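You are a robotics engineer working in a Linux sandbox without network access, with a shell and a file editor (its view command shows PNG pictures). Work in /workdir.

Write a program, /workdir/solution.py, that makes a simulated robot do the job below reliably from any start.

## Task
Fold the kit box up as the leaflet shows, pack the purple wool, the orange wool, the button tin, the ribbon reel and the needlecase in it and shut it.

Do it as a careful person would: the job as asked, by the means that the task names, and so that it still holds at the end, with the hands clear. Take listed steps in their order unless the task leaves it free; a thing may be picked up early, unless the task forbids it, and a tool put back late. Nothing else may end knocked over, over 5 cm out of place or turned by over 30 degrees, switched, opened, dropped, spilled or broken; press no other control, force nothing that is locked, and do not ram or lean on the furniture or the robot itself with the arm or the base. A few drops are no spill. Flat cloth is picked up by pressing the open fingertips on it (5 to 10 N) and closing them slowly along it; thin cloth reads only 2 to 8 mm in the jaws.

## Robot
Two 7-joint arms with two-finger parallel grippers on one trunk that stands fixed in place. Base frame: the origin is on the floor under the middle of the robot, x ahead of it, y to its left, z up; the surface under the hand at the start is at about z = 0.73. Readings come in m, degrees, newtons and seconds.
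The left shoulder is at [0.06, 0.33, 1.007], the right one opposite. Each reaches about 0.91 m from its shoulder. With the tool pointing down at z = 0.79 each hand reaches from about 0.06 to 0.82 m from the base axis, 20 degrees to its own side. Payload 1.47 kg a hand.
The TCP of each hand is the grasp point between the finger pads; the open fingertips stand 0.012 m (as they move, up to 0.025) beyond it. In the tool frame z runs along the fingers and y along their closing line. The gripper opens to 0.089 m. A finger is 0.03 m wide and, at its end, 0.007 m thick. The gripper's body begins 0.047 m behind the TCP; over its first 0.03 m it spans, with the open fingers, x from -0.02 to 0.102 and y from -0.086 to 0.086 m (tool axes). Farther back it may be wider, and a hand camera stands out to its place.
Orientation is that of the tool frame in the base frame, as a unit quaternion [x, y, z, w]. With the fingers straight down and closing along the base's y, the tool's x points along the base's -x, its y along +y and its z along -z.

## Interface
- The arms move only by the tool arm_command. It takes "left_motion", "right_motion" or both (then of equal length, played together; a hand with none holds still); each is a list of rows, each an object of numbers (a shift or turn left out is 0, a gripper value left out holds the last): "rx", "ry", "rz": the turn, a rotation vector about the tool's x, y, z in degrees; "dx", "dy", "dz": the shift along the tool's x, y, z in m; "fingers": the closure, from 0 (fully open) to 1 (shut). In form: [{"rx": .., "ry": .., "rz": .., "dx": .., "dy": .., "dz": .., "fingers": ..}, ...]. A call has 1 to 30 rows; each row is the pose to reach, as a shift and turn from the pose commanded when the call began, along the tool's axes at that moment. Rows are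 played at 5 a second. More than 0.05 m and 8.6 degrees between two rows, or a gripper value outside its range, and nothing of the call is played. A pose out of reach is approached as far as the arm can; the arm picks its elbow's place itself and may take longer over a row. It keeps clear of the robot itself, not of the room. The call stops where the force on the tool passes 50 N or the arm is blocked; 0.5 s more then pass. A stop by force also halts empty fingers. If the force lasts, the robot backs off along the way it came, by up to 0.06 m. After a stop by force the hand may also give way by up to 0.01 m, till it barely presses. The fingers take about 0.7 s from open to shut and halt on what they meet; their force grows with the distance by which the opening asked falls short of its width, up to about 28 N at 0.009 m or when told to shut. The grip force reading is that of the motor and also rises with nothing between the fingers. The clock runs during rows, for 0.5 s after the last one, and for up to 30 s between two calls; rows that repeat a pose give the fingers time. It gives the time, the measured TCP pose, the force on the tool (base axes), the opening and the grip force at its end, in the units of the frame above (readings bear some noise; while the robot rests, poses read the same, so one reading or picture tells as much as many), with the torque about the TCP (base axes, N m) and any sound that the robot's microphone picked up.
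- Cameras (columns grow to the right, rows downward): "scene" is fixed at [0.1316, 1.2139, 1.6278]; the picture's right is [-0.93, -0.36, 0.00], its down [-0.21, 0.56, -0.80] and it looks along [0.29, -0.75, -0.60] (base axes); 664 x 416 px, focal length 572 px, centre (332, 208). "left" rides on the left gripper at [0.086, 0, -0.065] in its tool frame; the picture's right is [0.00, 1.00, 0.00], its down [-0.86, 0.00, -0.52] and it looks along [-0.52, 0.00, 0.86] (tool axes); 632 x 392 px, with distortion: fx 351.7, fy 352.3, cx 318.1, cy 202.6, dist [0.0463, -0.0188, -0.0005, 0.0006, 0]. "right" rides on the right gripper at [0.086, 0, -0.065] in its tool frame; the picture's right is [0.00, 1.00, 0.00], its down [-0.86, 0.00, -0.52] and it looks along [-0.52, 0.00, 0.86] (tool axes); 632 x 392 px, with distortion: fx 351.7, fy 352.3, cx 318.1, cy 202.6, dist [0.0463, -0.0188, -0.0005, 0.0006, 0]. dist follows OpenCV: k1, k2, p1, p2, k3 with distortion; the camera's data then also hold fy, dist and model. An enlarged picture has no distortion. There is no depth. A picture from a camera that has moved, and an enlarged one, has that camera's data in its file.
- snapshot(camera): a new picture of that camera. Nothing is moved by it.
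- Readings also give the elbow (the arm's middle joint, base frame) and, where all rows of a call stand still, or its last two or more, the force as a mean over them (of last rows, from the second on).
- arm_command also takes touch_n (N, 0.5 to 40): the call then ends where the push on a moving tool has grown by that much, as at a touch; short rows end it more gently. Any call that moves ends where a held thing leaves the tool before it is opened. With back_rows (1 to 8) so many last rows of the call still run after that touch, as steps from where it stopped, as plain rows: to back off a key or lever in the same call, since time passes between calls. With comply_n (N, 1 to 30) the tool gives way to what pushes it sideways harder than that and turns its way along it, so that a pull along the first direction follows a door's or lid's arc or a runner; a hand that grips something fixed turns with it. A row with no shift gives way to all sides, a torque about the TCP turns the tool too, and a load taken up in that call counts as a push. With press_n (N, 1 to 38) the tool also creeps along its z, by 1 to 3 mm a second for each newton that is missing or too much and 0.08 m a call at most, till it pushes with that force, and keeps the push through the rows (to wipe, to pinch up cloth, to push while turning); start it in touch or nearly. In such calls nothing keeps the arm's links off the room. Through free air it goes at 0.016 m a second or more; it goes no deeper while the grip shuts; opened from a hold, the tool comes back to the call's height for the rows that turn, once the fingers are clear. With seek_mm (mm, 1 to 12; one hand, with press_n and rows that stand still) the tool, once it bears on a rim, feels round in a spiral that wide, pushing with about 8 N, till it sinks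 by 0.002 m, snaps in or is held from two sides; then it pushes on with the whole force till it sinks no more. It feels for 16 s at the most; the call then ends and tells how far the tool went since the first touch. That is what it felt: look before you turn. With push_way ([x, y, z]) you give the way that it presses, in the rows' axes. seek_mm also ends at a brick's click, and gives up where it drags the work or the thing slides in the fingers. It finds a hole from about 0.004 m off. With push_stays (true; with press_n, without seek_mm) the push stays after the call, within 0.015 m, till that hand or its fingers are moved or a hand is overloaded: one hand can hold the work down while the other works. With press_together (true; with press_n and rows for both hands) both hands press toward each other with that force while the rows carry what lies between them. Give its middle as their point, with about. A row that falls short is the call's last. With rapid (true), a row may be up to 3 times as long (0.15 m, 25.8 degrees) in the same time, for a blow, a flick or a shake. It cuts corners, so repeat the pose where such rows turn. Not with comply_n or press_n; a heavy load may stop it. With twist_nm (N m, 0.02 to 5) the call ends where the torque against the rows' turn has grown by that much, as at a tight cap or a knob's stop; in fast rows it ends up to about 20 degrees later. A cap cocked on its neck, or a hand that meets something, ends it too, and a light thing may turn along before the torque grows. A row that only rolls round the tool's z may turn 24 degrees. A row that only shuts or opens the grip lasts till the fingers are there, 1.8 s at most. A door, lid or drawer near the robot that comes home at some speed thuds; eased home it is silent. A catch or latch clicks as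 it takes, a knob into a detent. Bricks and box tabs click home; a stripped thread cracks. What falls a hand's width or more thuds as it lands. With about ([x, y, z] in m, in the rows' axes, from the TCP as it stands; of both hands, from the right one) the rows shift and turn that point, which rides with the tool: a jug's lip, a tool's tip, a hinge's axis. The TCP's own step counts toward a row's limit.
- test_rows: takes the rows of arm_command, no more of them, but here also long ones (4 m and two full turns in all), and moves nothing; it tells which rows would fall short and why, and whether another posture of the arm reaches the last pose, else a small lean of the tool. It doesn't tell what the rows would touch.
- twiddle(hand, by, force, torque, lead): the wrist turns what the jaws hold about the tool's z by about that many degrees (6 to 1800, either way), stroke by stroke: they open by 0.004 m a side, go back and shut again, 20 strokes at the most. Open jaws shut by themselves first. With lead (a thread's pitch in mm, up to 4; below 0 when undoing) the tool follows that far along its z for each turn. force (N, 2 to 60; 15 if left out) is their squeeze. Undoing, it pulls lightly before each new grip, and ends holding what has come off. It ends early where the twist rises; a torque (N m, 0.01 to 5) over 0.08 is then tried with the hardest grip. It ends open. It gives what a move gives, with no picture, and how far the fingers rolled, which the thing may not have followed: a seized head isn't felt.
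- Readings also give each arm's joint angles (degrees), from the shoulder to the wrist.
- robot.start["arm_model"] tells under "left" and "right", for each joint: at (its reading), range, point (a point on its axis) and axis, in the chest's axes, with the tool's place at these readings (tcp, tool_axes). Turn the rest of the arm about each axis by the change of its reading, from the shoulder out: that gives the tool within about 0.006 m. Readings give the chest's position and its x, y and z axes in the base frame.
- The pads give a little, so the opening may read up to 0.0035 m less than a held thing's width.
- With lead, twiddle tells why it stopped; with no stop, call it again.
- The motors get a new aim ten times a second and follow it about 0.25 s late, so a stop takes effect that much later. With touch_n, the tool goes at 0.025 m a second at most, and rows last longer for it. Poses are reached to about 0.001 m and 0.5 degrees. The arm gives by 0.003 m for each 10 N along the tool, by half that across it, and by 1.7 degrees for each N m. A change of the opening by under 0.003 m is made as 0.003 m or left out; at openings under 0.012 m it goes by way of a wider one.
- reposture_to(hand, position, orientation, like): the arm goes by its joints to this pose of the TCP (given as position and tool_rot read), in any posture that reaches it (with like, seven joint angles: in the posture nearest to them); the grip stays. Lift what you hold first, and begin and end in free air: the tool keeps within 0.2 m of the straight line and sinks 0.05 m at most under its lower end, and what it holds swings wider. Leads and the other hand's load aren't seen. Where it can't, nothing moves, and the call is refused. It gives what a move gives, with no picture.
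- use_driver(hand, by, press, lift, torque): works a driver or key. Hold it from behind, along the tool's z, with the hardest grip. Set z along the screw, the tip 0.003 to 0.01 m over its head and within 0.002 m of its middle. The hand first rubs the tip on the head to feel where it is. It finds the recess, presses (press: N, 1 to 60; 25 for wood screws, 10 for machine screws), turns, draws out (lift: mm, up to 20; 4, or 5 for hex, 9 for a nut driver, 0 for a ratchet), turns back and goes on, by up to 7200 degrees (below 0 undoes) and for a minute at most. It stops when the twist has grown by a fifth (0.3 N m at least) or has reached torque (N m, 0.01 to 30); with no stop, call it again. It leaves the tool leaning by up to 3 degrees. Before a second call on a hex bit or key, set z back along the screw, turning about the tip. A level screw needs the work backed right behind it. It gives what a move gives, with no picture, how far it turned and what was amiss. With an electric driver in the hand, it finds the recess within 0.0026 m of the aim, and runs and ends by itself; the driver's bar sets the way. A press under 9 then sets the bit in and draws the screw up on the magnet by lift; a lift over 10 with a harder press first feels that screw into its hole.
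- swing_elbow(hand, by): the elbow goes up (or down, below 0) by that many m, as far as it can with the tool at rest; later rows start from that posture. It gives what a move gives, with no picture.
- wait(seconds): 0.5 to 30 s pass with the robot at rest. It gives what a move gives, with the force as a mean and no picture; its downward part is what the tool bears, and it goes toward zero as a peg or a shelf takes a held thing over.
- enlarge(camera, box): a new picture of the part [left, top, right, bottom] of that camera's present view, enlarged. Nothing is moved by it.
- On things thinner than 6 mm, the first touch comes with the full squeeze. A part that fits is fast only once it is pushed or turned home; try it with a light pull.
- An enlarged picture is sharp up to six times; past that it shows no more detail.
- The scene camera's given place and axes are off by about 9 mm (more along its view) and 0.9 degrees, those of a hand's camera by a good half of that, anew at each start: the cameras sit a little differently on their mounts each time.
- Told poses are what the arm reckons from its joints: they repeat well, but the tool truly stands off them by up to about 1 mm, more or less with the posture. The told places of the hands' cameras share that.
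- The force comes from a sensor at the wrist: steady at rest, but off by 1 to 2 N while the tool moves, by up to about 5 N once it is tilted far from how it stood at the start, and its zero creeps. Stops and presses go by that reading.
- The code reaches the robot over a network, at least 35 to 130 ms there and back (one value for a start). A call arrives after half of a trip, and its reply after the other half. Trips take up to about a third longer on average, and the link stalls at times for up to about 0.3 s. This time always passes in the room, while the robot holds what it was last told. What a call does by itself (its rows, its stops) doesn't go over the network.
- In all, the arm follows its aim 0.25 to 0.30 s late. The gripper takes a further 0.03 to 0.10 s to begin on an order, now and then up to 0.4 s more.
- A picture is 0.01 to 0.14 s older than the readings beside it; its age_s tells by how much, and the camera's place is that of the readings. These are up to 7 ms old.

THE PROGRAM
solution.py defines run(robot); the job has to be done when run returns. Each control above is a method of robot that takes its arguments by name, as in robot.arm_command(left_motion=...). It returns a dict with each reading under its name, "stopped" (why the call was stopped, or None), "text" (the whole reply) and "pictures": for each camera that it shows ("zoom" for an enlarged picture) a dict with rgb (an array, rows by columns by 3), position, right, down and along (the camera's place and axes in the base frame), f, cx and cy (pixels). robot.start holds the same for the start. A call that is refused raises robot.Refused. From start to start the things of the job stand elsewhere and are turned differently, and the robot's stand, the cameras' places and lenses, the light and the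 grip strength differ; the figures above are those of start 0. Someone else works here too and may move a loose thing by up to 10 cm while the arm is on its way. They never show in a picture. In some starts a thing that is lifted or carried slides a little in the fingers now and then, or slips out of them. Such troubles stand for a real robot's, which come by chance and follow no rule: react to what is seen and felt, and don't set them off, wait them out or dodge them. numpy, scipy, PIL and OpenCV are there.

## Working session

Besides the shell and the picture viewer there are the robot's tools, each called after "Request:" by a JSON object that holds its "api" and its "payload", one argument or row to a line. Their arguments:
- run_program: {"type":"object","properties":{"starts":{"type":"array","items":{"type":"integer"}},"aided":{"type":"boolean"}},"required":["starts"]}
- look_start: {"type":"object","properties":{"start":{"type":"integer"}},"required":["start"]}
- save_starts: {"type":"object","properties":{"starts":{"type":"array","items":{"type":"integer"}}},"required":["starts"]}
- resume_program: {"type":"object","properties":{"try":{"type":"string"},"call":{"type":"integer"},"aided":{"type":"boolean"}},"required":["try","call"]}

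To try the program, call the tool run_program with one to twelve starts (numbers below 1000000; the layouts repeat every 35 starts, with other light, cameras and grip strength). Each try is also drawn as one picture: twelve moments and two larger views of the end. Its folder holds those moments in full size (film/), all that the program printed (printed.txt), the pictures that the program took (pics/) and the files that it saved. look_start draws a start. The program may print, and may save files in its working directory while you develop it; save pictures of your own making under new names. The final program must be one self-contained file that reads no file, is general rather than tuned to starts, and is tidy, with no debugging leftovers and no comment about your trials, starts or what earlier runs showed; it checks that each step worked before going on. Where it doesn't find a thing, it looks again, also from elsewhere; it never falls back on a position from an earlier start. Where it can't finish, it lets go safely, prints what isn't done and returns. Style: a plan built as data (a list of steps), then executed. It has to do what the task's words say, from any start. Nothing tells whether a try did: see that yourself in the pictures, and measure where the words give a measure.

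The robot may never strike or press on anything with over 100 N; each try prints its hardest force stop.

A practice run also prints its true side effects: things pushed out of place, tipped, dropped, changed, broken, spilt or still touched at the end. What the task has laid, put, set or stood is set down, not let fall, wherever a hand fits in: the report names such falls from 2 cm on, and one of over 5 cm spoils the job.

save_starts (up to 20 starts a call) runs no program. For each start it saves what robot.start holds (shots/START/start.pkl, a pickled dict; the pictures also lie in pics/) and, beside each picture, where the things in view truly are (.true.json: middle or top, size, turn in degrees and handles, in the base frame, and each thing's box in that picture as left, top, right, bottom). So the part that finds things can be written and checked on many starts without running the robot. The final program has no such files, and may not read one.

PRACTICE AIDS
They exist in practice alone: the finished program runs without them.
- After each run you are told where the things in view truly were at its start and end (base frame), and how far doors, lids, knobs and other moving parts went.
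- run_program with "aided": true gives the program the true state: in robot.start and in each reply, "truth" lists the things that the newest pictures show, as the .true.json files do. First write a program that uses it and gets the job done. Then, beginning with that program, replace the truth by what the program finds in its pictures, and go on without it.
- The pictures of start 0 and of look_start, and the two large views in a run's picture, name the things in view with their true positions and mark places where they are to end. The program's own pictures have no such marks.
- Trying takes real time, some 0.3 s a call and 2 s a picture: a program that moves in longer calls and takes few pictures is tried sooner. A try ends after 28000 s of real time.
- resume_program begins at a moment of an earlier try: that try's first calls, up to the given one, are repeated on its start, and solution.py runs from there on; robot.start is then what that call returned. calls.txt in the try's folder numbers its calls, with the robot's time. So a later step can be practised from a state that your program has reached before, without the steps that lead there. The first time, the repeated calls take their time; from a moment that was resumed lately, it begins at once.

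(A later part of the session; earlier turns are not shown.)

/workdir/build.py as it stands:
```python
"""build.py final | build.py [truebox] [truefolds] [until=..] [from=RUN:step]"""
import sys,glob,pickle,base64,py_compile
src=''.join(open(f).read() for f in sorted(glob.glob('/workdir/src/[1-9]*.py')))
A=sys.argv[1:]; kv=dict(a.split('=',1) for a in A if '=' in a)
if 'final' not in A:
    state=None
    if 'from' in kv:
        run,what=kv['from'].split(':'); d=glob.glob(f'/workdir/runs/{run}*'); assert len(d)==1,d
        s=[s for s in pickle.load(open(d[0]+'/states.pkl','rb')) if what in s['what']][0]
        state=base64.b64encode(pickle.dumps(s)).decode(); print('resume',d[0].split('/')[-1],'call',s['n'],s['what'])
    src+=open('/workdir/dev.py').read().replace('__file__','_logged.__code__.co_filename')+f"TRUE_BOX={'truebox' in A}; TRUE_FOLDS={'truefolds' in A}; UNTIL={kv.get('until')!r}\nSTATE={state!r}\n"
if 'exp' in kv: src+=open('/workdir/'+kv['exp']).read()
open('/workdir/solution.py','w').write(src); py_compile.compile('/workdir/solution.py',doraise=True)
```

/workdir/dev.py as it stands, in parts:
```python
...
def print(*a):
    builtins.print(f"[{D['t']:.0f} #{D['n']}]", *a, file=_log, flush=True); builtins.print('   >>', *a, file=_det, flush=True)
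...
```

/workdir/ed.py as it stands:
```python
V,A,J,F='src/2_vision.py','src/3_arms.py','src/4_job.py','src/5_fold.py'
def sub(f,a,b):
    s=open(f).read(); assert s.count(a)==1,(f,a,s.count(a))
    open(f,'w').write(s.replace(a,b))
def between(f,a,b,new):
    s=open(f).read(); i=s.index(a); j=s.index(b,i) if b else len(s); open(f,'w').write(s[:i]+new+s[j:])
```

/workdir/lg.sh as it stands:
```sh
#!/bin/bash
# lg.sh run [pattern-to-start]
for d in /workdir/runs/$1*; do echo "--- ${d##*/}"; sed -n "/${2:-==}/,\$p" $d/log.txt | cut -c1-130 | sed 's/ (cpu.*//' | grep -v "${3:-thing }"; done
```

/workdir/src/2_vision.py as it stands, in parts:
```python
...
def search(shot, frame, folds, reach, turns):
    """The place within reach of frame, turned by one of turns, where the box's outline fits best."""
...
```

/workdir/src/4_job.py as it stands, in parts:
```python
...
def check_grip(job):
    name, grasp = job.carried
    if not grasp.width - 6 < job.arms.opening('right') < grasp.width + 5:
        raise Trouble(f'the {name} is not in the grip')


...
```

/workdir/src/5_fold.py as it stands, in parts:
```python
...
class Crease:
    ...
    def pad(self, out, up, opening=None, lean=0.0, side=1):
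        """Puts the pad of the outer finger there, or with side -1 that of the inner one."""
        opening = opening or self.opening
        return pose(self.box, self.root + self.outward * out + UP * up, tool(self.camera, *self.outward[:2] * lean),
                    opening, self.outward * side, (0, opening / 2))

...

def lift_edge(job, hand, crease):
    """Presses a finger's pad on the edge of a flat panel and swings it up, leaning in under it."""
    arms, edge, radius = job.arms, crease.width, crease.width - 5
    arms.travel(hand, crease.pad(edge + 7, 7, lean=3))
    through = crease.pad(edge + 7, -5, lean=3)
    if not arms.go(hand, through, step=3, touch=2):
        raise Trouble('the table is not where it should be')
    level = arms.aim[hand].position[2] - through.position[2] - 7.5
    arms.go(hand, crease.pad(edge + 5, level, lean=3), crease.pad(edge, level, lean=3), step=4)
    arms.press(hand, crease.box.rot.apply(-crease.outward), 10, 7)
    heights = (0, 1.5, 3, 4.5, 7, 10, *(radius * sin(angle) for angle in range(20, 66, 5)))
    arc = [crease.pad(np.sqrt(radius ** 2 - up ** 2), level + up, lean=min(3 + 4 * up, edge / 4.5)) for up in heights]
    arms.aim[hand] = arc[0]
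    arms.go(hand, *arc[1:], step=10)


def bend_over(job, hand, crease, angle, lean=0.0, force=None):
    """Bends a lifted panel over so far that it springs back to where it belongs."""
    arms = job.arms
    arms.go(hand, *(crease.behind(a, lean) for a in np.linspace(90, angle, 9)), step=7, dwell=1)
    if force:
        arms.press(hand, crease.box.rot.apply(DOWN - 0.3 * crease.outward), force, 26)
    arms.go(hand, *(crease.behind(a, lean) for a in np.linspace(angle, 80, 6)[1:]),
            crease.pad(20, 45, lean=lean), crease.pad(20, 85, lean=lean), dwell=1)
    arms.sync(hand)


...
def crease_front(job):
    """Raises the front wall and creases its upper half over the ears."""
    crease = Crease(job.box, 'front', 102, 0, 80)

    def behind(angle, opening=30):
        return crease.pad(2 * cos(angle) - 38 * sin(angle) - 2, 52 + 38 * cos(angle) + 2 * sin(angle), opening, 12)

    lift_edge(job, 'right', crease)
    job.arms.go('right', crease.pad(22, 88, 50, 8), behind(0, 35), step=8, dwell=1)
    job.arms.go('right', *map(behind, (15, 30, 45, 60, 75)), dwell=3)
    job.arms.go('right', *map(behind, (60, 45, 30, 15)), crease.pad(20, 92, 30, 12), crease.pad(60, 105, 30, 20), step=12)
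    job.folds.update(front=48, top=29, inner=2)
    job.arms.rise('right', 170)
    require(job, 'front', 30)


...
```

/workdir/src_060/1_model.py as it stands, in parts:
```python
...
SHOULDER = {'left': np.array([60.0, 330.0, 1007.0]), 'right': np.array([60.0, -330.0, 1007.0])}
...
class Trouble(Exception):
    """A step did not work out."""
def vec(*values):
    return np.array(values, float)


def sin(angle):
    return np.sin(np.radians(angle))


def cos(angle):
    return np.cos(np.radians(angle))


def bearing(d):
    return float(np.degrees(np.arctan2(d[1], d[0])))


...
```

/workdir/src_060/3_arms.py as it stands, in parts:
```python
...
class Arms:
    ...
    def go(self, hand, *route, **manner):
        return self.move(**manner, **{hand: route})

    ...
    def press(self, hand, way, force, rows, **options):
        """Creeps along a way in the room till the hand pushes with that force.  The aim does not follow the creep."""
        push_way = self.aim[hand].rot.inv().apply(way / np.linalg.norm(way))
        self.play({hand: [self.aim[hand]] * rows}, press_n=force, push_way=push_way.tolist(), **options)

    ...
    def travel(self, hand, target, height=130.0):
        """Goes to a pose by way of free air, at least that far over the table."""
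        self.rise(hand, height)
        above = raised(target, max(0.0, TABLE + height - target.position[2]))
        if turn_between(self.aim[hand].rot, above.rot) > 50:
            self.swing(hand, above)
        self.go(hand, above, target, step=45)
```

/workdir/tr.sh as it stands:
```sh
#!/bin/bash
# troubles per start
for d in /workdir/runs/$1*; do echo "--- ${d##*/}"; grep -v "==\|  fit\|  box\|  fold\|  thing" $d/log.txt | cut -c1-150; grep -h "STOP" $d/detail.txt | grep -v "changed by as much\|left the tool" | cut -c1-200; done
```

Request:
{"api": "resume_program", "payload": {
  "try": "063_start23",
  "call": 135,
  "aided": true
}}

```text
start 23: the program ran to its end; ended at 379 s after 86 calls; force stops 0; side effects: kit box is still touched; picture: runs/065_start23/film.png
truly, at the start (base frame, m): kit box middle [0.534, 0.175, 0.731], turned 84.0 degrees; purple wool middle [0.835, -0.176, 0.739], turned -121.0 degrees; kit box inside top [0.533, 0.175, 0.733], turned 84.0 degrees; orange wool middle [0.488, -0.121, 0.739], turned -104.0 degrees; button tin middle [0.749, -0.19, 0.739], turned -71.0 degrees; ribbon reel middle [0.672, -0.156, 0.738], turned 100.0 degrees; needlecase middle [0.583, -0.132, 0.738], turned -132.0 degrees; kit box front wall middle [0.635, 0.164, 0.731], turned to -0.0 degrees (shut 90.0, open 0.0); kit box wall top middle [0.663, 0.161, 0.731], turned to -0.0 degrees (shut 90.0, open 0.0); kit box inner wall middle [0.69, 0.158, 0.731], turned to -0.0 degrees (shut 90.0, open 0.0); kit box right front ear middle [0.649, 0.284, 0.731], turned to -0.0 degrees (shut 90.0, open 0.0); kit box right side middle [0.547, 0.295, 0.731], turned to 0.0 degrees (shut 90.0, open 0.0); kit box left front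 ear middle [0.623, 0.043, 0.731], turned to -0.0 degrees (shut 90.0, open 0.0); kit box left side middle [0.521, 0.054, 0.731], turned to 0.0 degrees (shut 90.0, open 0.0); kit box back wall middle [0.434, 0.186, 0.731], turned to -0.0 degrees (shut 90.0, open 0.0); kit box left back ear middle [0.421, 0.066, 0.731], turned to 0.0 degrees (shut 90.0, open 0.0)
truly, at the end (base frame, m): kit box middle [0.477, 0.166, 0.731], turned -3.0 degrees; purple wool middle [0.835, -0.176, 0.739], turned -121.0 degrees; kit box inside top [0.477, 0.168, 0.733], turned -3.0 degrees; orange wool middle [0.488, -0.121, 0.739], turned -104.0 degrees; button tin middle [0.749, -0.19, 0.739], turned -71.0 degrees; ribbon reel middle [0.672, -0.156, 0.738], turned 100.0 degrees; needlecase middle [0.583, -0.132, 0.738], turned -132.0 degrees; kit box inner wall middle [0.468, 0.013, 0.753], turned to 0.5 degrees (shut 90.0, open 0.0); kit box back wall middle [0.482, 0.267, 0.732], turned to 0.4 degrees (shut 90.0, open 0.0); kit box wall top middle [0.469, 0.039, 0.746], turned to 0.3 degrees (shut 90.0, open 0.0); kit box front wall middle [0.471, 0.066, 0.738], turned to 15.4 degrees (shut 90.0, open 0.0); kit box right side middle [0.575, 0.161, 0.756], turned to 86.2 degrees (shut 90.0, open 0.0); kit box left side middle [0.379, 0.172, 0.756], turned to 86.9 degrees (shut 90.0, open 0.0); kit box right back ear middle [0.598, 0.253, 0.755], turned to -42.0 degrees (shut 90.0, open 0.0); kit box left front ear middle [0.404, 0.095, 0.758], turned to 85.9 degrees (shut 90.0, open 0.0); kit box right front ear middle [0.541, 0.087, 0.758], turned to 84.8 degrees (shut 90.0, open 0.0)
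truly, parts that move: kit box front wall turns from 90 (shut) to 0 (open) degrees: -0 at the start, -0 to 42.1 on the way, 15.4 at the end; kit box wall top turns from 90 (shut) to 0 (open) degrees: -0 at the start, -0.8 to 13.9 on the way, 0.3 at the end; kit box inner wall turns from 90 (shut) to 0 (open) degrees: -0 at the start, -0.5 to 12.6 on the way, 0.5 at the end; kit box right front ear turns from 90 (shut) to 0 (open) degrees: -0 at the start, -0 to 84.9 on the way, 84.8 at the end; kit box right side turns from 90 (shut) to 0 (open) degrees: 0 at the start, 0 to 86.3 on the way, 86.2 at the end; kit box left front ear turns from 90 (shut) to 0 (open) degrees: -0 at the start, -0 to 86 on the way, 85.9 at the end; kit box left side turns from 90 (shut) to 0 (open) degrees: 0 at the start, 0 to 87 on the way, 86.9 at the end; kit box back wall turns from 90 (shut) to 0 (open) degrees: -0 at the start, -0 to 0.4 on the way, 0.4 at the end
```

```bash
cd /workdir && cat runs/065*/log.txt; python3 mont.py 065 4 316 zoom
```

```text
[273 #144] 2 lev -2.6 f[-1. -7.  4.] [ 1. -7.  4.] calls 2 0 -0 0
[284 #153] 3 lev -2.7 f[-1. -8.  5.] [ 1. -5.  2.] calls 2 2 0 0
[295 #161] 4 lev -2.9 f[-1. -7.  5.] [ 1. -6.  0.] calls 1 2 1 1
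[306 #169] 5 lev -2.8 f[-1. -7.  5.] [ 1. -7. -0.] calls 1 2 1 1
[317 #177] 6 lev -3.4 f[-1. -7.  5.] [-0. -8. -0.] calls 1 3 1 1
[328 #185] 7 lev -3.1 f[-1. -6.  5.] [ 1. -8.  1.] calls 1 10 9 8
[339 #193] 8 lev -3.2 f[-1. -6.  5.] [ 1. -7.  1.] calls 1 11 11 10
[351 #201] 9 lev -2.9 f[-1. -7.  5.] [ 1. -7.  1.] calls 1 15 14 13
[365 #211] 11 lev -3.1 f[-1. -7.  6.] [ 1. -3.  0.] calls 3 28 12 11
[379 #221] 13 lev -2.1 f[-1. -6.  6.] [ 1. -1. -1.] calls 3 42 8 7
/workdir/runs/065_start23 0
```

```bash
cd /workdir && ./lg.sh 063_start8 "fold the right wing" | head -24; grep -v ">>" runs/063_start8/detail.txt | awk '{n=substr($1,2)+0} (n>=250 && n<=260) || (n>=272 && n<=282)' | cut -c1-140; grep -h "  box" runs/063*/log.txt | awk '{print}' | python3 -c "
import sys,re,numpy as np
E=[];R=[]
for l in sys.stdin:
    m=re.findall(r'err\(([^)]*)\) (\d+)/(\d+)',l); b=max(m,key=lambda x:int(x[1])); E.append([float(x) for x in b[0].split()]); R.append((int(b[1]),int(b[1])/int(b[2])))
E=np.array(E);R=np.array(R);print(len(E),E.mean(0),E.std(0),abs(E).max(0),np.sort(R[:,0])[:8],np.sort(R[:,1])[:8].round(2))"; grep -h "False" runs/063*/log.txt
```

```text
--- 063_start8
[393 #212] == fold the right wing
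[408 #221]   box 467 172 -2.7 True err(0.5 1.8 0.3) 1045/1165 err(0.5 1.8 0.3) 1045/1165
[427 #231]   box 466 172 -2.6 True err(0.1 1.7 0.4) 915/1055 err(0.1 1.7 0.4) 915/1055
[427 #231]   fold ('wing', 1) 90.0 true 89.6
[427 #231] == fold the left wing
[449 #243]   box 466 172 -2.7 True err(-0.6 2.0 0.3) 785/1005 err(-0.6 2.0 0.3) 785/1005
[449 #243]   fold ('wing', -1) -6.0 true 0.3
[449 #243] fold the left wing: the crease stands at only -6 degrees
[465 #254]   box 465 170 -2.5 True err(0.1 1.6 0.5) 885/1020 err(0.2 1.7 0.5) 945/1080
[486 #264]   box 465 170 -2.6 True err(-0.4 1.5 0.4) 780/1025 err(-0.4 1.5 0.4) 780/1025
[486 #264]   fold ('wing', -1) -6.0 true 0.6
[486 #264] fold the left wing: the crease stands at only -6 degrees
[502 #275]   box 464 167 -2.4 True err(0.9 1.9 0.6) 900/1035 err(0.9 1.9 0.6) 905/1040
[525 #287]   box 463 167 -2.6 True err(-0.6 1.3 0.4) 830/985 err(-0.6 1.3 0.4) 830/985
[525 #287]   fold ('wing', -1) 93.0 true 89.8
[525 #287] == fold the flap
[549 #299]   box 464 167 -2.5 True err(0.0 1.9 0.5) 785/940 err(0.0 1.9 0.5) 785/940
[549 #299]   fold flap 60.0 true 54.5
[549 #299] == raise the back wall
[563 #308]   box 461 163 -2.5 True err(-1.0 0.2 0.5) 660/985 err(-1.0 0.2 0.5) 660/985
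[588 #318]   box 462 162 -2.3 True err(-0.0 -0.6 -0.3) 885/1270 err(-0.0 -0.6 -0.3) 885/1270
[588 #318]   fold back 39.0 true 39.2
[588 #318] == pack the purple wool
#250 460.4 travel:524<pin:597 w0.0
#251 461.7 pin:598<take_hold:627 w0.0
#252 464.1 press:496<pin:599 R(-3 -4 23) w0.0 KIT[465 168 2 y-3 t0]
#253 465.1 travel:524<look_at_box:579 w88.8 R(-1 -2 34)
#254 465.1 look:438<look_at_box:580
#255 468.4 travel:524<lift_edge:957 w79.9 R(-1 -1 33)
#256 469.8 lift_edge:959<fold_wing:1051 L(0 0 2) w79.9 R(-1 -2 34) STOP row 4 (left hand): the force on the tool changed by as much as w
#257 471.6 lift_edge:962<fold_wing:1051 L(-10 -4 20) w84.0 R(-0 -1 33)
#258 473.5 press:496<lift_edge:963 L(-10 -5 20) w84.4 R(-0 -1 33)
#259 477.1 lift_edge:967<fold_wing:1051 w79.9 R(-1 -3 35)
#260 480.1 bend_over:973<fold_wing:1052 L(-6 -0 8) w80.7 R(1 -1 34)
#272 499.1 pin:598<take_hold:627 R(-1 -0 2) w0.0
#273 501.5 press:496<pin:599 R(-3 -4 24) w0.0
#274 502.4 travel:524<look_at_box:579 w88.8 R(-3 -3 34)
#275 502.4 look:438<look_at_box:580
#276 505.7 travel:524<lift_edge:957 w79.5 R(-2 -2 34)
#277 507.1 lift_edge:959<fold_wing:1051 w79.5 R(-2 -4 34) STOP row 4 (left hand): the force on the tool changed by as much as w
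#278 508.8 lift_edge:962<fold_wing:1051 L(-5 -0 10) w82.1 R(-2 -3 34)
#279 510.8 press:496<lift_edge:963 L(-7 -0 12) w82.9 R(-2 -3 33)
#280 512.0 lift_edge:967<fold_wing:1051 L(-5 -1 10) w82.1 R(-2 -3 34) STOP row 2 (left hand): the held thing left the tool; the commanded p
#281 512.8 lift_edge:967<fold_wing:1051 L(-8 -1 8) w82.5 R(-2 -2 33)
#282 516.0 lift_edge:967<fold_wing:1051 L(-14 1 11) w84.0 R(-0 -1 34) w-=52 KIT[463 166 2 y-3 t0]
129 [-0.16511628  0.17286822 -0.02868217] [0.7581752  1.04760724 0.28124689] [2.1 2.3 0.8] [440. 450. 455. 465. 465. 480. 490. 545.] [0.44 0.45 0.46 0.48 0.49 0.51 0.52 0.59]
```

```bash
cd /workdir && python3 - <<'E'
from ed import *
between(F,"def lift_edge(","def bend_over(",'''def lift_edge(job, hand, crease, sag=0):
    """Presses a finger's pad on the edge of a flat panel and swings it up; a panel that bends on the way sags inward."""
    arms, edge, outward = job.arms, crease.width, crease.box.rot.apply(crease.outward)
    arms.travel(hand, crease.pad(edge + 7, 7, lean=3))
    through = crease.pad(edge + 7, -5, lean=3)
    if not arms.go(hand, through, step=3, touch=2):
        raise Trouble('the table is not where it should be')
    # The arm gives upward when it pulls toward its shoulder, and downward when it pushes away from it.
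    give = 1.3 * cos(bearing(outward) - bearing(through.position - SHOULDER[hand]))
    level = arms.aim[hand].position[2] - through.position[2] - 6.6 - give
    arms.go(hand, crease.pad(edge + 5, level, lean=3), crease.pad(edge, level, lean=3), step=4)
    arms.press(hand, -outward, 10, 7)
    arc = []
    for angle in (*np.degrees(vec(0, 1.5, 3, 4.5, 7, 10) / edge), *range(20, 66, 5)):
        out, up = (edge - 5 - sag * sin(angle) ** 2) * vec(cos(angle), sin(angle))
        arc.append(crease.pad(out, level + up, lean=min(3 + 4 * up, edge / 4.5)))
    arms.aim[hand] = arc[0]
    arms.go(hand, *arc[1:], step=10)


''')
sub(F,"    lift_edge(job, 'right', crease)\n","    lift_edge(job, 'right', crease, sag=18)\n")
E
f(){ grep -v ">>" runs/063_start$1/detail.txt | awk -v a=$2 -v b=$3 '{n=substr($1,2)+0} n>=a && n<=b' | cut -c1-130; }; f 12 248 268; echo; f 33 318 330; echo; f 6 337 346
```

```text
#248 475.2 rise:504<take_hold:622 R(-1 -1 0) w0.0
#249 478.5 swing:512<travel:523 R(-1 -2 -0)
#250 479.5 travel:524<pack:815 w88.8 R(-1 -1 -0)
#251 481.7 swing:512<travel:523
#252 483.9 travel:524<approach:704 w88.8
#253 483.9 look:438<approach:705
#254 485.0 pick_up:723<pack:822 w70.7 PUR[439 -128 9 y157 t0]
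#255 487.8 pick_up:724<pack:822 R(0 -1 2) w71.0 PUR[434 -180 10 y160 t2]
#256 490.0 fingers:491<pick_up:726 w31.8 PUR[432 -184 9 y160 t0]
#257 491.4 fingers:491<let_go:1167 w42.2
#258 493.0 rise:504<let_go:1168 w42.2
#259 494.2 fingers:491<let_go:1167 w88.8
#260 495.2 travel:524<pack:815 w88.8
#261 496.5 travel:524<approach:704 w88.4
#262 496.5 look:438<approach:705
#263 497.8 travel:524<approach:704 w88.4
#264 497.8 look:438<approach:705
#265 498.9 pick_up:723<pack:822 w70.7
#266 501.8 pick_up:724<pack:822 w70.7
#267 504.0 fingers:491<pick_up:726 w42.2 PUR[434 -182 9 y159 t0]
#268 505.2 carry:733<pick_up:729 w42.2 PUR[434 -183 35 y159 t0]

#318 584.7 rise:504<take_hold:622 w0.0 lid=-1
#319 587.9 swing:512<travel:523
#320 588.9 travel:524<pack:815 w88.8
#321 592.1 swing:512<travel:523
#322 594.3 travel:524<approach:704 w88.8
#323 594.3 look:438<approach:705
#324 595.3 pick_up:723<pack:822 w70.8
#325 598.1 pick_up:724<pack:822 w70.8
#326 599.9 fingers:491<pick_up:726 w47.1 PUR[680 -167 9 y48 t0]
#327 600.9 set_down:740<put_back:756 w47.1 STOP row 2 (right hand): the force on the tool changed by as much as 
#328 602.5 fingers:491<set_down:743 w67.2
#329 603.8 rise:504<set_down:745 w67.2
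#330 605.4 fingers:491<let_go:1167 w77.1

#337 658.6 travel:524<pack:815 w89.0
#338 662.2 swing:512<travel:523
#339 663.3 travel:524<approach:704 w89.0
#340 663.3 look:438<approach:705
#341 664.5 pick_up:723<pack:822 w75.5
#342 667.5 pick_up:724<pack:822 w75.5 BUT[566 -159 9 y-54 t0] STOP row 11 (right hand): the force on the tool changed by as much a
#343 668.9 fingers:491<let_go:1167 w85.8
#344 670.5 rise:504<let_go:1168 w85.8
#345 671.8 fingers:491<let_go:1167 w89.0
#346 672.8 travel:524<pack:815 w89.0
```

```bash
cd /workdir && grep -h "thing" runs/063*/log.txt | grep -v None | python3 -c "
import sys,re,numpy as np,collections
E=collections.defaultdict(list)
for l in sys.stdin:
    m=re.search(r'thing (.*) \[.*err\((.*)\)',l)
    if m: E[m.group(1)].append([float(x) for x in m.group(2).split()])
for k,v in E.items(): v=np.array(v); print(k,len(v),'pos',np.sort(np.hypot(v[:,0],v[:,1]))[-5:].round(1),'yaw',np.sort(abs(v[:,2]))[-6:])
"; grep -h "None" runs/063*/log.txt; ./lg.sh 063_start33 "pack the purple" "zzz" | head -8;  ./lg.sh 063_start6 "pack the button" "zzz" | head -8
```

```text
purple wool 14 pos [1.9 2.  2.2 2.3 2.9] yaw [0.7 0.8 0.8 0.9 2.  2. ]
orange wool 14 pos [1.4 2.1 2.7 2.7 8. ] yaw [0.5 0.6 0.7 0.9 1.  1. ]
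button tin 14 pos [1.8 3.1 3.5 3.7 5.3] yaw [52. 54. 54. 54. 60. 79.]
ribbon reel 13 pos [1.2 1.3 1.4 1.9 2.7] yaw [35. 42. 46. 62. 74. 77.]
needlecase 14 pos [2.  2.2 2.2 3.5 7.5] yaw [0.3 0.4 0.4 0.5 0.5 0.8]
--- 063_start33
[580 #316] == pack the purple wool
[594 #323]   thing purple wool [ 678. -168.   37.] err(0.2 1.6 -0.1)
[600 #326] pack the purple wool: the purple wool is not in the grip
[610 #335]   thing purple wool [ 679. -166.   47.] err(0.2 1.8 -0.5)
[633 #347]   box 477 163 -7.2 True err(-1.4 -0.0 -0.2) 435/530 err(-1.4 -0.0 -0.2) 440/535
[633 #347]   thing purple wool [431. 141.  84.] err(-0.3 -1.0 0.3)
[633 #347] == pack the orange wool
--- 063_start6
[657 #336] == pack the button tin
[663 #340]   thing button tin [ 563. -109.    0.] err(1.3 0.1 54.0)
[668 #342] pack the button tin: the fingers met something beside the button tin
[674 #348]   thing button tin [ 567. -157.    0.] err(-0.9 1.4 54.0)
[676 #350]   thing button tin [ 567. -159.    0.] err(0.6 0.2 54.0)
[699 #362]   box 467 165 -3.0 True err(-0.1 -1.9 -0.0) 645/670 err(-0.1 -1.9 -0.0) 645/670
[699 #362]   thing button tin [489. 199.   0.] err(0.9 5.2 -15.0)
```

```bash
cd /workdir && sed -i 's/< grasp.width + 5:/< grasp.width + 9:/' src/4_job.py && python3 build.py
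```

```text
(no output)
```

Request:
{"api": "run_program", "payload": {
  "starts": [17,23,3,14,26],
  "aided": true
}}

```text
start 17: the program ran to its end; ended at 860 s after 455 calls; force stops 0; side effects: none; picture: runs/066_start17/film.png
truly, at the start (base frame, m): kit box middle [0.545, 0.271, 0.731], turned 17.0 degrees; purple wool middle [0.483, -0.046, 0.739], turned 23.0 degrees; kit box inside top [0.545, 0.273, 0.733], turned 17.0 degrees; orange wool middle [0.708, 0.019, 0.739], turned -132.0 degrees; button tin middle [0.61, -0.047, 0.739], turned 79.0 degrees; ribbon reel middle [0.489, 0.045, 0.738], turned 106.0 degrees; needlecase middle [0.806, -0.049, 0.738], turned -110.0 degrees; kit box left back ear middle [0.4, 0.332, 0.731], turned to 0.0 degrees (shut 90.0, open 0.0); kit box left side middle [0.43, 0.236, 0.731], turned to 0.0 degrees (shut 90.0, open 0.0); kit box back wall middle [0.516, 0.368, 0.731], turned to -0.0 degrees (shut 90.0, open 0.0); kit box left lid wing middle [0.381, 0.43, 0.731], turned to 0.0 degrees (shut 90.0, open 0.0); kit box lid middle [0.488, 0.46, 0.731], turned to 0.0 degrees (shut 90.0, open 0.0); kit box left front ear middle [0.46, 0.138, 0.731], turned to -0.0 degrees (shut 90.0, open 0.0); kit box front wall middle [0.575, 0.174, 0.731], turned to -0.0 degrees (shut 90.0, open 0.0); kit box wall top middle [0.583, 0.148, 0.731], turned to -0.0 degrees (shut 90.0, open 0.0); kit box right back ear middle [0.632, 0.403, 0.731], turned to 0.0 degrees (shut 90.0, open 0.0)
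truly, at the end (base frame, m): kit box middle [0.469, 0.163, 0.731], turned -4.0 degrees; purple wool middle [0.424, 0.139, 0.742], turned -94.0 degrees; kit box inside top [0.469, 0.165, 0.733], turned -4.0 degrees; button tin middle [0.496, 0.201, 0.742], turned -44.0 degrees; needlecase middle [0.524, 0.14, 0.741], turned 86.0 degrees; kit box left back ear middle [0.405, 0.241, 0.756], turned to 89.4 degrees (shut 90.0, open 0.0); kit box back wall middle [0.475, 0.24, 0.756], turned to 87.4 degrees (shut 90.0, open 0.0); kit box left lid wing middle [0.377, 0.173, 0.762], turned to 89.2 degrees (shut 90.0, open 0.0); kit box lid middle [0.47, 0.17, 0.781], turned to 92.4 degrees (shut 90.0, open 0.0); kit box right back ear middle [0.543, 0.231, 0.756], turned to 89.4 degrees (shut 90.0, open 0.0); kit box left side middle [0.373, 0.17, 0.756], turned to 89.9 degrees (shut 90.0, open 0.0); kit box wall top middle [0.464, 0.09, 0.781], turned to 89.0 degrees (shut 90.0, open 0.0); kit box front wall middle [0.464, 0.086, 0.756], turned to 89.4 degrees (shut 90.0, open 0.0); kit box inner wall middle [0.464, 0.093, 0.757], turned to 90.2 degrees (shut 90.0, open 0.0); kit box lid flap middle [0.465, 0.098, 0.761], turned to 87.2 degrees (shut 90.0, open 0.0); kit box right front ear middle [0.531, 0.085, 0.756], turned to 89.6 degrees (shut 90.0, open 0.0)
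truly, parts that move: kit box left back ear turns from 90 (shut) to 0 (open) degrees: 0 at the start, -77.1 to 150.4 on the way, 89.4 at the end; kit box left side turns from 90 (shut) to 0 (open) degrees: 0 at the start, 0 to 160.5 on the way, 89.9 at the end; kit box back wall turns from 90 (shut) to 0 (open) degrees: -0 at the start, -0.2 to 90.5 on the way, 87.4 at the end; kit box left lid wing turns from 90 (shut) to 0 (open) degrees: 0 at the start, 0 to 172 on the way, 89.2 at the end; kit box lid turns from 90 (shut) to 0 (open) degrees: 0 at the start, -3.6 to 92.4 on the way, 92.4 at the end; kit box left front ear turns from 90 (shut) to 0 (open) degrees: -0 at the start, -77.1 to 151.9 on the way, 89.6 at the end; kit box front wall turns from 90 (shut) to 0 (open) degrees: -0 at the start, -0 to 90.6 on the way, 89.4 at the end; kit box wall top turns from 90 (shut) to 0 (open) degrees: -0 at the start, -0 to 98.4 on the way, 89 at the end

start 23: the program ran to its end; ended at 760 s after 402 calls; force stops 0; side effects: none; picture: runs/066_start23/film.png
truly, at the start (base frame, m): kit box middle [0.534, 0.175, 0.731], turned 84.0 degrees; purple wool middle [0.835, -0.176, 0.739], turned -121.0 degrees; kit box inside top [0.533, 0.175, 0.733], turned 84.0 degrees; orange wool middle [0.488, -0.121, 0.739], turned -104.0 degrees; button tin middle [0.749, -0.19, 0.739], turned -71.0 degrees; ribbon reel middle [0.672, -0.156, 0.738], turned 100.0 degrees; needlecase middle [0.583, -0.132, 0.738], turned -132.0 degrees; kit box front wall middle [0.635, 0.164, 0.731], turned to -0.0 degrees (shut 90.0, open 0.0); kit box wall top middle [0.663, 0.161, 0.731], turned to -0.0 degrees (shut 90.0, open 0.0); kit box inner wall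 middle [0.69, 0.158, 0.731], turned to -0.0 degrees (shut 90.0, open 0.0); kit box right front ear middle [0.649, 0.284, 0.731], turned to -0.0 degrees (shut 90.0, open 0.0); kit box right side middle [0.547, 0.295, 0.731], turned to 0.0 degrees (shut 90.0, open 0.0); kit box left front ear middle [0.623, 0.043, 0.731], turned to -0.0 degrees (shut 90.0, open 0.0); kit box left side middle [0.521, 0.054, 0.731], turned to 0.0 degrees (shut 90.0, open 0.0); kit box back wall middle [0.434, 0.186, 0.731], turned to -0.0 degrees (shut 90.0, open 0.0); kit box left back ear middle [0.421, 0.066, 0.731], turned to 0.0 degrees (shut 90.0, open 0.0)
truly, at the end (base frame, m): kit box middle [0.502, 0.131, 0.731], turned -9.0 degrees; purple wool middle [0.679, -0.257, 0.739], turned -135.0 degrees; kit box inside top [0.503, 0.133, 0.733], turned -9.0 degrees; orange wool middle [0.488, -0.121, 0.739], turned -104.0 degrees; button tin middle [0.749, -0.19, 0.739], turned -71.0 degrees; ribbon reel middle [0.672, -0.156, 0.738], turned 100.0 degrees; needlecase middle [0.583, -0.132, 0.738], turned -132.0 degrees; kit box lid flap middle [0.541, 0.362, 0.863], turned to 51.7 degrees (shut 90.0, open 0.0); kit box left lid wing middle [0.44, 0.311, 0.819], turned to 91.7 degrees (shut 90.0, open 0.0); kit box lid middle [0.531, 0.304, 0.802], turned to -1.0 degrees (shut 90.0, open 0.0); kit box left back ear middle [0.447, 0.217, 0.756], turned to 85.7 degrees (shut 90.0, open 0.0); kit box right lid wing middle [0.621, 0.28, 0.819], turned to 89.2 degrees (shut 90.0, open 0.0); kit box back wall middle [0.518, 0.226, 0.746], turned to 36.1 degrees (shut 90.0, open 0.0); kit box left side middle [0.407, 0.147, 0.756], turned to 90.0 degrees (shut 90.0, open 0.0); kit box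 right front ear middle [0.557, 0.048, 0.756], turned to 89.6 degrees (shut 90.0, open 0.0); kit box right back ear middle [0.583, 0.194, 0.756], turned to 86.4 degrees (shut 90.0, open 0.0)
truly, parts that move: kit box front wall turns from 90 (shut) to 0 (open) degrees: -0 at the start, -0.1 to 90.6 on the way, 89.4 at the end; kit box wall top turns from 90 (shut) to 0 (open) degrees: -0 at the start, -0.1 to 98.1 on the way, 89.2 at the end; kit box inner wall turns from 90 (shut) to 0 (open) degrees: -0 at the start, -1.6 to 109.2 on the way, 90 at the end; kit box right front ear turns from 90 (shut) to 0 (open) degrees: -0 at the start, -78.8 to 152.8 on the way, 89.6 at the end; kit box right side turns from 90 (shut) to 0 (open) degrees: 0 at the start, 0 to 161.1 on the way, 89.9 at the end; kit box left front ear turns from 90 (shut) to 0 (open) degrees: -0 at the start, -77 to 151.6 on the way, 89.6 at the end; kit box left side turns from 90 (shut) to 0 (open) degrees: 0 at the start, -0.1 to 160.5 on the way, 90 at the end; kit box back wall turns from 90 (shut) to 0 (open) degrees: -0 at the start, -0.2 to 90.5 on the way, 36.1 at the end

start 3: the program ran to its end; ended at 904 s after 479 calls; force stops 0; side effects: none; picture: runs/066_start3/film.png
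truly, at the start (base frame, m): kit box middle [0.485, 0.256, 0.731], turned 55.0 degrees; purple wool middle [0.551, -0.111, 0.739], turned -124.0 degrees; kit box inside top [0.484, 0.257, 0.733], turned 55.0 degrees; orange wool middle [0.579, 0.026, 0.739], turned -35.0 degrees; button tin middle [0.413, 0.03, 0.739], turned 120.0 degrees; ribbon reel middle [0.762, -0.016, 0.738], turned -66.0 degrees; needlecase middle [0.491, 0.008, 0.738], turned -92.0 degrees; kit box left front ear middle [0.5, 0.098, 0.731], turned to -0.0 degrees (shut 90.0, open 0.0); kit box back wall middle [0.402, 0.314, 0.731], turned to -0.0 degrees (shut 90.0, open 0.0); kit box left back ear middle [0.333, 0.215, 0.731], turned to 0.0 degrees (shut 90.0, open 0.0); kit box left side middle [0.416, 0.157, 0.731], turned to 0.0 degrees (shut 90.0, open 0.0); kit box lid middle [0.324, 0.369, 0.731], turned to 0.0 degrees (shut 90.0, open 0.0); kit box left lid wing middle [0.258, 0.28, 0.731], turned to 0.0 degrees (shut 90.0, open 0.0); kit box inner wall middle [0.613, 0.166, 0.731], turned to -0.0 degrees (shut 90.0, open 0.0); kit box right back ear middle [0.472, 0.413, 0.731], turned to 0.0 degrees (shut 90.0, open 0.0); kit box wall top middle [0.591, 0.182, 0.731], turned to -0.0 degrees (shut 90.0, open 0.0)
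truly, at the end (base frame, m): kit box middle [0.465, 0.166, 0.731], turned -1.0 degrees; purple wool middle [0.417, 0.141, 0.742], turned 88.0 degrees; kit box inside top [0.465, 0.167, 0.733], turned -1.0 degrees; orange wool middle [0.472, 0.138, 0.742], turned -90.0 degrees; ribbon reel middle [0.424, 0.205, 0.741], turned 34.0 degrees; kit box left back ear middle [0.398, 0.241, 0.756], turned to 89.4 degrees (shut 90.0, open 0.0); kit box back wall middle [0.467, 0.243, 0.756], turned to 87.5 degrees (shut 90.0, open 0.0); kit box right back ear middle [0.536, 0.237, 0.756], turned to 89.4 degrees (shut 90.0, open 0.0); kit box lid middle [0.465, 0.173, 0.779], turned to 93.6 degrees (shut 90.0, open 0.0); kit box left lid wing middle [0.373, 0.172, 0.76], turned to 89.3 degrees (shut 90.0, open 0.0); kit box left side middle [0.369, 0.168, 0.756], turned to 90.0 degrees (shut 90.0, open 0.0); kit box wall top middle [0.463, 0.092, 0.781], turned to 88.3 degrees (shut 90.0, open 0.0); kit box front wall middle [0.463, 0.089, 0.756], turned to 89.4 degrees (shut 90.0, open 0.0); kit box inner wall middle [0.463, 0.096, 0.757], turned to 90.9 degrees (shut 90.0, open 0.0); kit box lid flap middle [0.464, 0.1, 0.758], turned to 86.1 degrees (shut 90.0, open 0.0); kit box right lid wing middle [0.558, 0.168, 0.76], turned to 89.2 degrees (shut 90.0, open 0.0)
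truly, parts that move: kit box left front ear turns from 90 (shut) to 0 (open) degrees: -0 at the start, -77.7 to 151.6 on the way, 89.6 at the end; kit box back wall turns from 90 (shut) to 0 (open) degrees: -0 at the start, -0.2 to 90.5 on the way, 87.5 at the end; kit box left back ear turns from 90 (shut) to 0 (open) degrees: 0 at the start, -77.7 to 151.5 on the way, 89.4 at the end; kit box left side turns from 90 (shut) to 0 (open) degrees: 0 at the start, 0 to 160.8 on the way, 90 at the end; kit box lid turns from 90 (shut) to 0 (open) degrees: 0 at the start, -0.2 to 93.6 on the way, 93.6 at the end; kit box left lid wing turns from 90 (shut) to 0 (open) degrees: 0 at the start, 0 to 172 on the way, 89.3 at the end; kit box inner wall turns from 90 (shut) to 0 (open) degrees: -0 at the start, -0.3 to 109 on the way, 90.9 at the end; kit box right back ear turns from 90 (shut) to 0 (open) degrees: 0 at the start, -78.8 to 152.2 on the way, 89.4 at the end

start 14: the program ran to its end; ended at 841 s after 435 calls; force stops 0; side effects: none; picture: runs/066_start14/film.png
truly, at the start (base frame, m): kit box middle [0.566, 0.161, 0.731], turned -26.0 degrees; purple wool middle [0.462, -0.076, 0.739], turned 3.0 degrees; kit box inside top [0.566, 0.162, 0.733], turned -26.0 degrees; orange wool middle [0.616, -0.23, 0.739], turned 149.0 degrees; button tin middle [0.543, -0.128, 0.739], turned 64.0 degrees; ribbon reel middle [0.752, -0.09, 0.738], turned 126.0 degrees; needlecase middle [0.836, -0.148, 0.738], turned -101.0 degrees; kit box left front ear middle [0.412, 0.123, 0.731], turned to -0.0 degrees (shut 90.0, open 0.0); kit box left side middle [0.457, 0.215, 0.731], turned to 0.0 degrees (shut 90.0, open 0.0); kit box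 front wall middle [0.52, 0.07, 0.731], turned to -0.0 degrees (shut 90.0, open 0.0); kit box wall top middle [0.508, 0.045, 0.731], turned to -0.0 degrees (shut 90.0, open 0.0); kit box inner wall middle [0.496, 0.021, 0.731], turned to -0.0 degrees (shut 90.0, open 0.0); kit box left back ear middle [0.502, 0.305, 0.731], turned to 0.0 degrees (shut 90.0, open 0.0); kit box back wall middle [0.611, 0.251, 0.731], turned to -0.0 degrees (shut 90.0, open 0.0); kit box right front ear middle [0.628, 0.015, 0.731], turned to -0.0 degrees (shut 90.0, open 0.0); kit box right side middle [0.674, 0.107, 0.731], turned to 0.0 degrees (shut 90.0, open 0.0)
truly, at the end (base frame, m): kit box middle [0.47, 0.167, 0.731], turned -5.0 degrees; kit box inside top [0.47, 0.168, 0.733], turned -5.0 degrees; button tin middle [0.498, 0.205, 0.742], turned -53.0 degrees; ribbon reel middle [0.433, 0.211, 0.741], turned 13.0 degrees; needlecase middle [0.524, 0.144, 0.741], turned 86.0 degrees; kit box left back ear middle [0.407, 0.246, 0.756], turned to 89.4 degrees (shut 90.0, open 0.0); kit box back wall middle [0.476, 0.244, 0.756], turned to 87.4 degrees (shut 90.0, open 0.0); kit box left lid wing middle [0.378, 0.178, 0.762], turned to 89.4 degrees (shut 90.0, open 0.0); kit box lid middle [0.47, 0.174, 0.781], turned to 92.4 degrees (shut 90.0, open 0.0); kit box left side middle [0.374, 0.175, 0.756], turned to 89.9 degrees (shut 90.0, open 0.0); kit box right back ear middle [0.545, 0.234, 0.756], turned to 89.4 degrees (shut 90.0, open 0.0); kit box wall top middle [0.464, 0.093, 0.781], turned to 89.8 degrees (shut 90.0, open 0.0); kit box front wall middle [0.463, 0.09, 0.756], turned to 89.4 degrees (shut 90.0, open 0.0); kit box inner wall middle [0.464, 0.097, 0.756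], turned to 89.4 degrees (shut 90.0, open 0.0); kit box lid flap middle [0.464, 0.102, 0.761], turned to 87.2 degrees (shut 90.0, open 0.0); kit box right front ear middle [0.531, 0.088, 0.756], turned to 89.6 degrees (shut 90.0, open 0.0)
truly, parts that move: kit box left front ear turns from 90 (shut) to 0 (open) degrees: -0 at the start, -78.8 to 153.8 on the way, 89.6 at the end; kit box left side turns from 90 (shut) to 0 (open) degrees: 0 at the start, -0.1 to 160.9 on the way, 89.9 at the end; kit box front wall turns from 90 (shut) to 0 (open) degrees: -0 at the start, -0 to 90.6 on the way, 89.4 at the end; kit box wall top turns from 90 (shut) to 0 (open) degrees: -0 at the start, -0.1 to 98.4 on the way, 89.8 at the end; kit box inner wall turns from 90 (shut) to 0 (open) degrees: -0 at the start, -0 to 109.3 on the way, 89.4 at the end; kit box left back ear turns from 90 (shut) to 0 (open) degrees: 0 at the start, -78.8 to 152.2 on the way, 89.4 at the end; kit box back wall turns from 90 (shut) to 0 (open) degrees: -0 at the start, -0.2 to 90.5 on the way, 87.4 at the end; kit box right front ear turns from 90 (shut) to 0 (open) degrees: -0 at the start, -78.9 to 153.5 on the way, 89.6 at the end

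start 26: the program ran to its end; ended at 839 s after 456 calls; force stops 0; side effects: none; picture: runs/066_start26/film.png
truly, at the start (base frame, m): kit box middle [0.583, 0.168, 0.731], turned 15.0 degrees; purple wool middle [0.57, -0.182, 0.739], turned -170.0 degrees; kit box inside top [0.583, 0.17, 0.733], turned 15.0 degrees; orange wool middle [0.484, -0.071, 0.739], turned -67.0 degrees; button tin middle [0.798, -0.015, 0.739], turned 92.0 degrees; ribbon reel middle [0.706, -0.042, 0.738], turned 151.0 degrees; needlecase middle [0.801, -0.105, 0.738], turned -151.0 degrees; kit box left back ear middle [0.44, 0.233, 0.731], turned to 0.0 degrees (shut 90.0, open 0.0); kit box back wall middle [0.556, 0.266, 0.731], turned to -0.0 degrees (shut 90.0, open 0.0); kit box left side middle [0.466, 0.136, 0.731], turned to 0.0 degrees (shut 90.0, open 0.0); kit box left lid wing middle [0.423, 0.332, 0.731], turned to 0.0 degrees (shut 90.0, open 0.0); kit box lid middle [0.531, 0.359, 0.731], turned to 0.0 degrees (shut 90.0, open 0.0); kit box left front ear middle [0.493, 0.037, 0.731], turned to -0.0 degrees (shut 90.0, open 0.0); kit box right back ear middle [0.673, 0.297, 0.731], turned to 0.0 degrees (shut 90.0, open 0.0); kit box front wall middle [0.61, 0.071, 0.731], turned to -0.0 degrees (shut 90.0, open 0.0); kit box lid flap middle [0.507, 0.447, 0.731], turned to 0.0 degrees (shut 90.0, open 0.0)
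truly, at the end (base frame, m): kit box middle [0.472, 0.163, 0.731], turned -4.0 degrees; kit box inside top [0.472, 0.164, 0.733], turned -4.0 degrees; button tin middle [0.497, 0.203, 0.742], turned -25.0 degrees; needlecase middle [0.526, 0.14, 0.741], turned 87.0 degrees; kit box left back ear middle [0.408, 0.241, 0.756], turned to 89.4 degrees (shut 90.0, open 0.0); kit box back wall middle [0.477, 0.24, 0.756], turned to 87.5 degrees (shut 90.0, open 0.0); kit box left lid wing middle [0.38, 0.174, 0.76], turned to 89.1 degrees (shut 90.0, open 0.0); kit box lid middle [0.472, 0.17, 0.779], turned to 93.7 degrees (shut 90.0, open 0.0); kit box left side middle [0.376, 0.169, 0.756], turned to 90.1 degrees (shut 90.0, open 0.0); kit box right back ear middle [0.546, 0.231, 0.756], turned to 89.4 degrees (shut 90.0, open 0.0); kit box wall top middle [0.467, 0.089, 0.781], turned to 90.5 degrees (shut 90.0, open 0.0); kit box front wall middle [0.466, 0.086, 0.756], turned to 89.4 degrees (shut 90.0, open 0.0); kit box left front ear middle [0.4, 0.094, 0.756], turned to 89.6 degrees (shut 90.0, open 0.0); kit box inner wall middle [0.467, 0.093, 0.756], turned to 88.6 degrees (shut 90.0, open 0.0); kit box lid flap middle [0.467, 0.098, 0.757], turned to 86.0 degrees (shut 90.0, open 0.0); kit box right front ear middle [0.534, 0.085, 0.756], turned to 89.6 degrees (shut 90.0, open 0.0)
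truly, parts that move: kit box left back ear turns from 90 (shut) to 0 (open) degrees: 0 at the start, -77 to 152.5 on the way, 89.4 at the end; kit box back wall turns from 90 (shut) to 0 (open) degrees: -0 at the start, -0.2 to 90.5 on the way, 87.5 at the end; kit box left side turns from 90 (shut) to 0 (open) degrees: 0 at the start, 0 to 160.5 on the way, 90.1 at the end; kit box left lid wing turns from 90 (shut) to 0 (open) degrees: 0 at the start, 0 to 172 on the way, 89.1 at the end; kit box lid turns from 90 (shut) to 0 (open) degrees: 0 at the start, -0.2 to 93.7 on the way, 93.7 at the end; kit box left front ear turns from 90 (shut) to 0 (open) degrees: -0 at the start, -77.1 to 151.2 on the way, 89.6 at the end; kit box right back ear turns from 90 (shut) to 0 (open) degrees: 0 at the start, -78.9 to 151.9 on the way, 89.4 at the end; kit box front wall turns from 90 (shut) to 0 (open) degrees: -0 at the start, -0.1 to 90.6 on the way, 89.4 at the end
```

```bash
cd /workdir; ./tr.sh 066
```

```text
--- 066_start14
[308 #160] raise the front wall: the crease stands at only 18 degrees
[841 #435] The box is folded, packed and shut.
[841 #435] end e--=90 s-=90 fro=89 top=90 inn=89 e-+=89 bac=87 e+-=90 s+=90 w-=89 lid=92 fla=87 e++=89 w+=89
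--- 066_start17
[362 #199] raise the front wall: the crease stands at only -9 degrees
[860 #455] The box is folded, packed and shut.
[860 #455] end e-+=89 s-=90 bac=87 w-=89 lid=92 e--=90 fro=89 top=89 e++=89 inn=90 s+=90 e+-=90 fla=87 w+=89
--- 066_start23
[205 #110] raise the left side: the crease stands at only 21 degrees
[333 #172] raise the front wall: the crease stands at only -15 degrees
[643 #336] pack the purple wool: the purple wool found no rest
[676 #355] pack the purple wool: the purple wool found no rest
[710 #374] pack the purple wool: the purple wool found no rest
[744 #393] pack the purple wool: the purple wool found no rest
[760 #402] Not done: pack the purple wool; pack the orange wool; pack the button tin; pack the ribbon reel; pack the needlecase; shut the lid
[760 #402] end fro=89 top=89 inn=90 e+-=90 s+=90 e--=90 s-=90 bac=36 e-+=86 w-=92 w+=89 lid=-1 e++=86 fla=52
--- 066_start26
[303 #164] raise the front wall: the crease stands at only 0 degrees
[839 #456] The box is folded, packed and shut.
[839 #456] end e-+=89 bac=88 s-=90 w-=89 lid=94 e--=90 e++=89 fro=89 fla=86 inn=89 top=90 w+=89 s+=90 e+-=90
--- 066_start3
[95 #57] make room for folding: the button tin is not in the grip
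[350 #188] raise the front wall: the crease stands at only 6 degrees
[696 #367] pack the button tin: the button tin is not in the grip
[773 #413] pack the ribbon reel: the ribbon reel is not in the grip
[904 #479] The box is folded, packed and shut.
[904 #479] end e--=90 bac=88 e-+=89 s-=90 lid=94 w-=89 inn=91 e++=89 top=88 fro=89 s+=90 e+-=90 fla=86 w+=89
```

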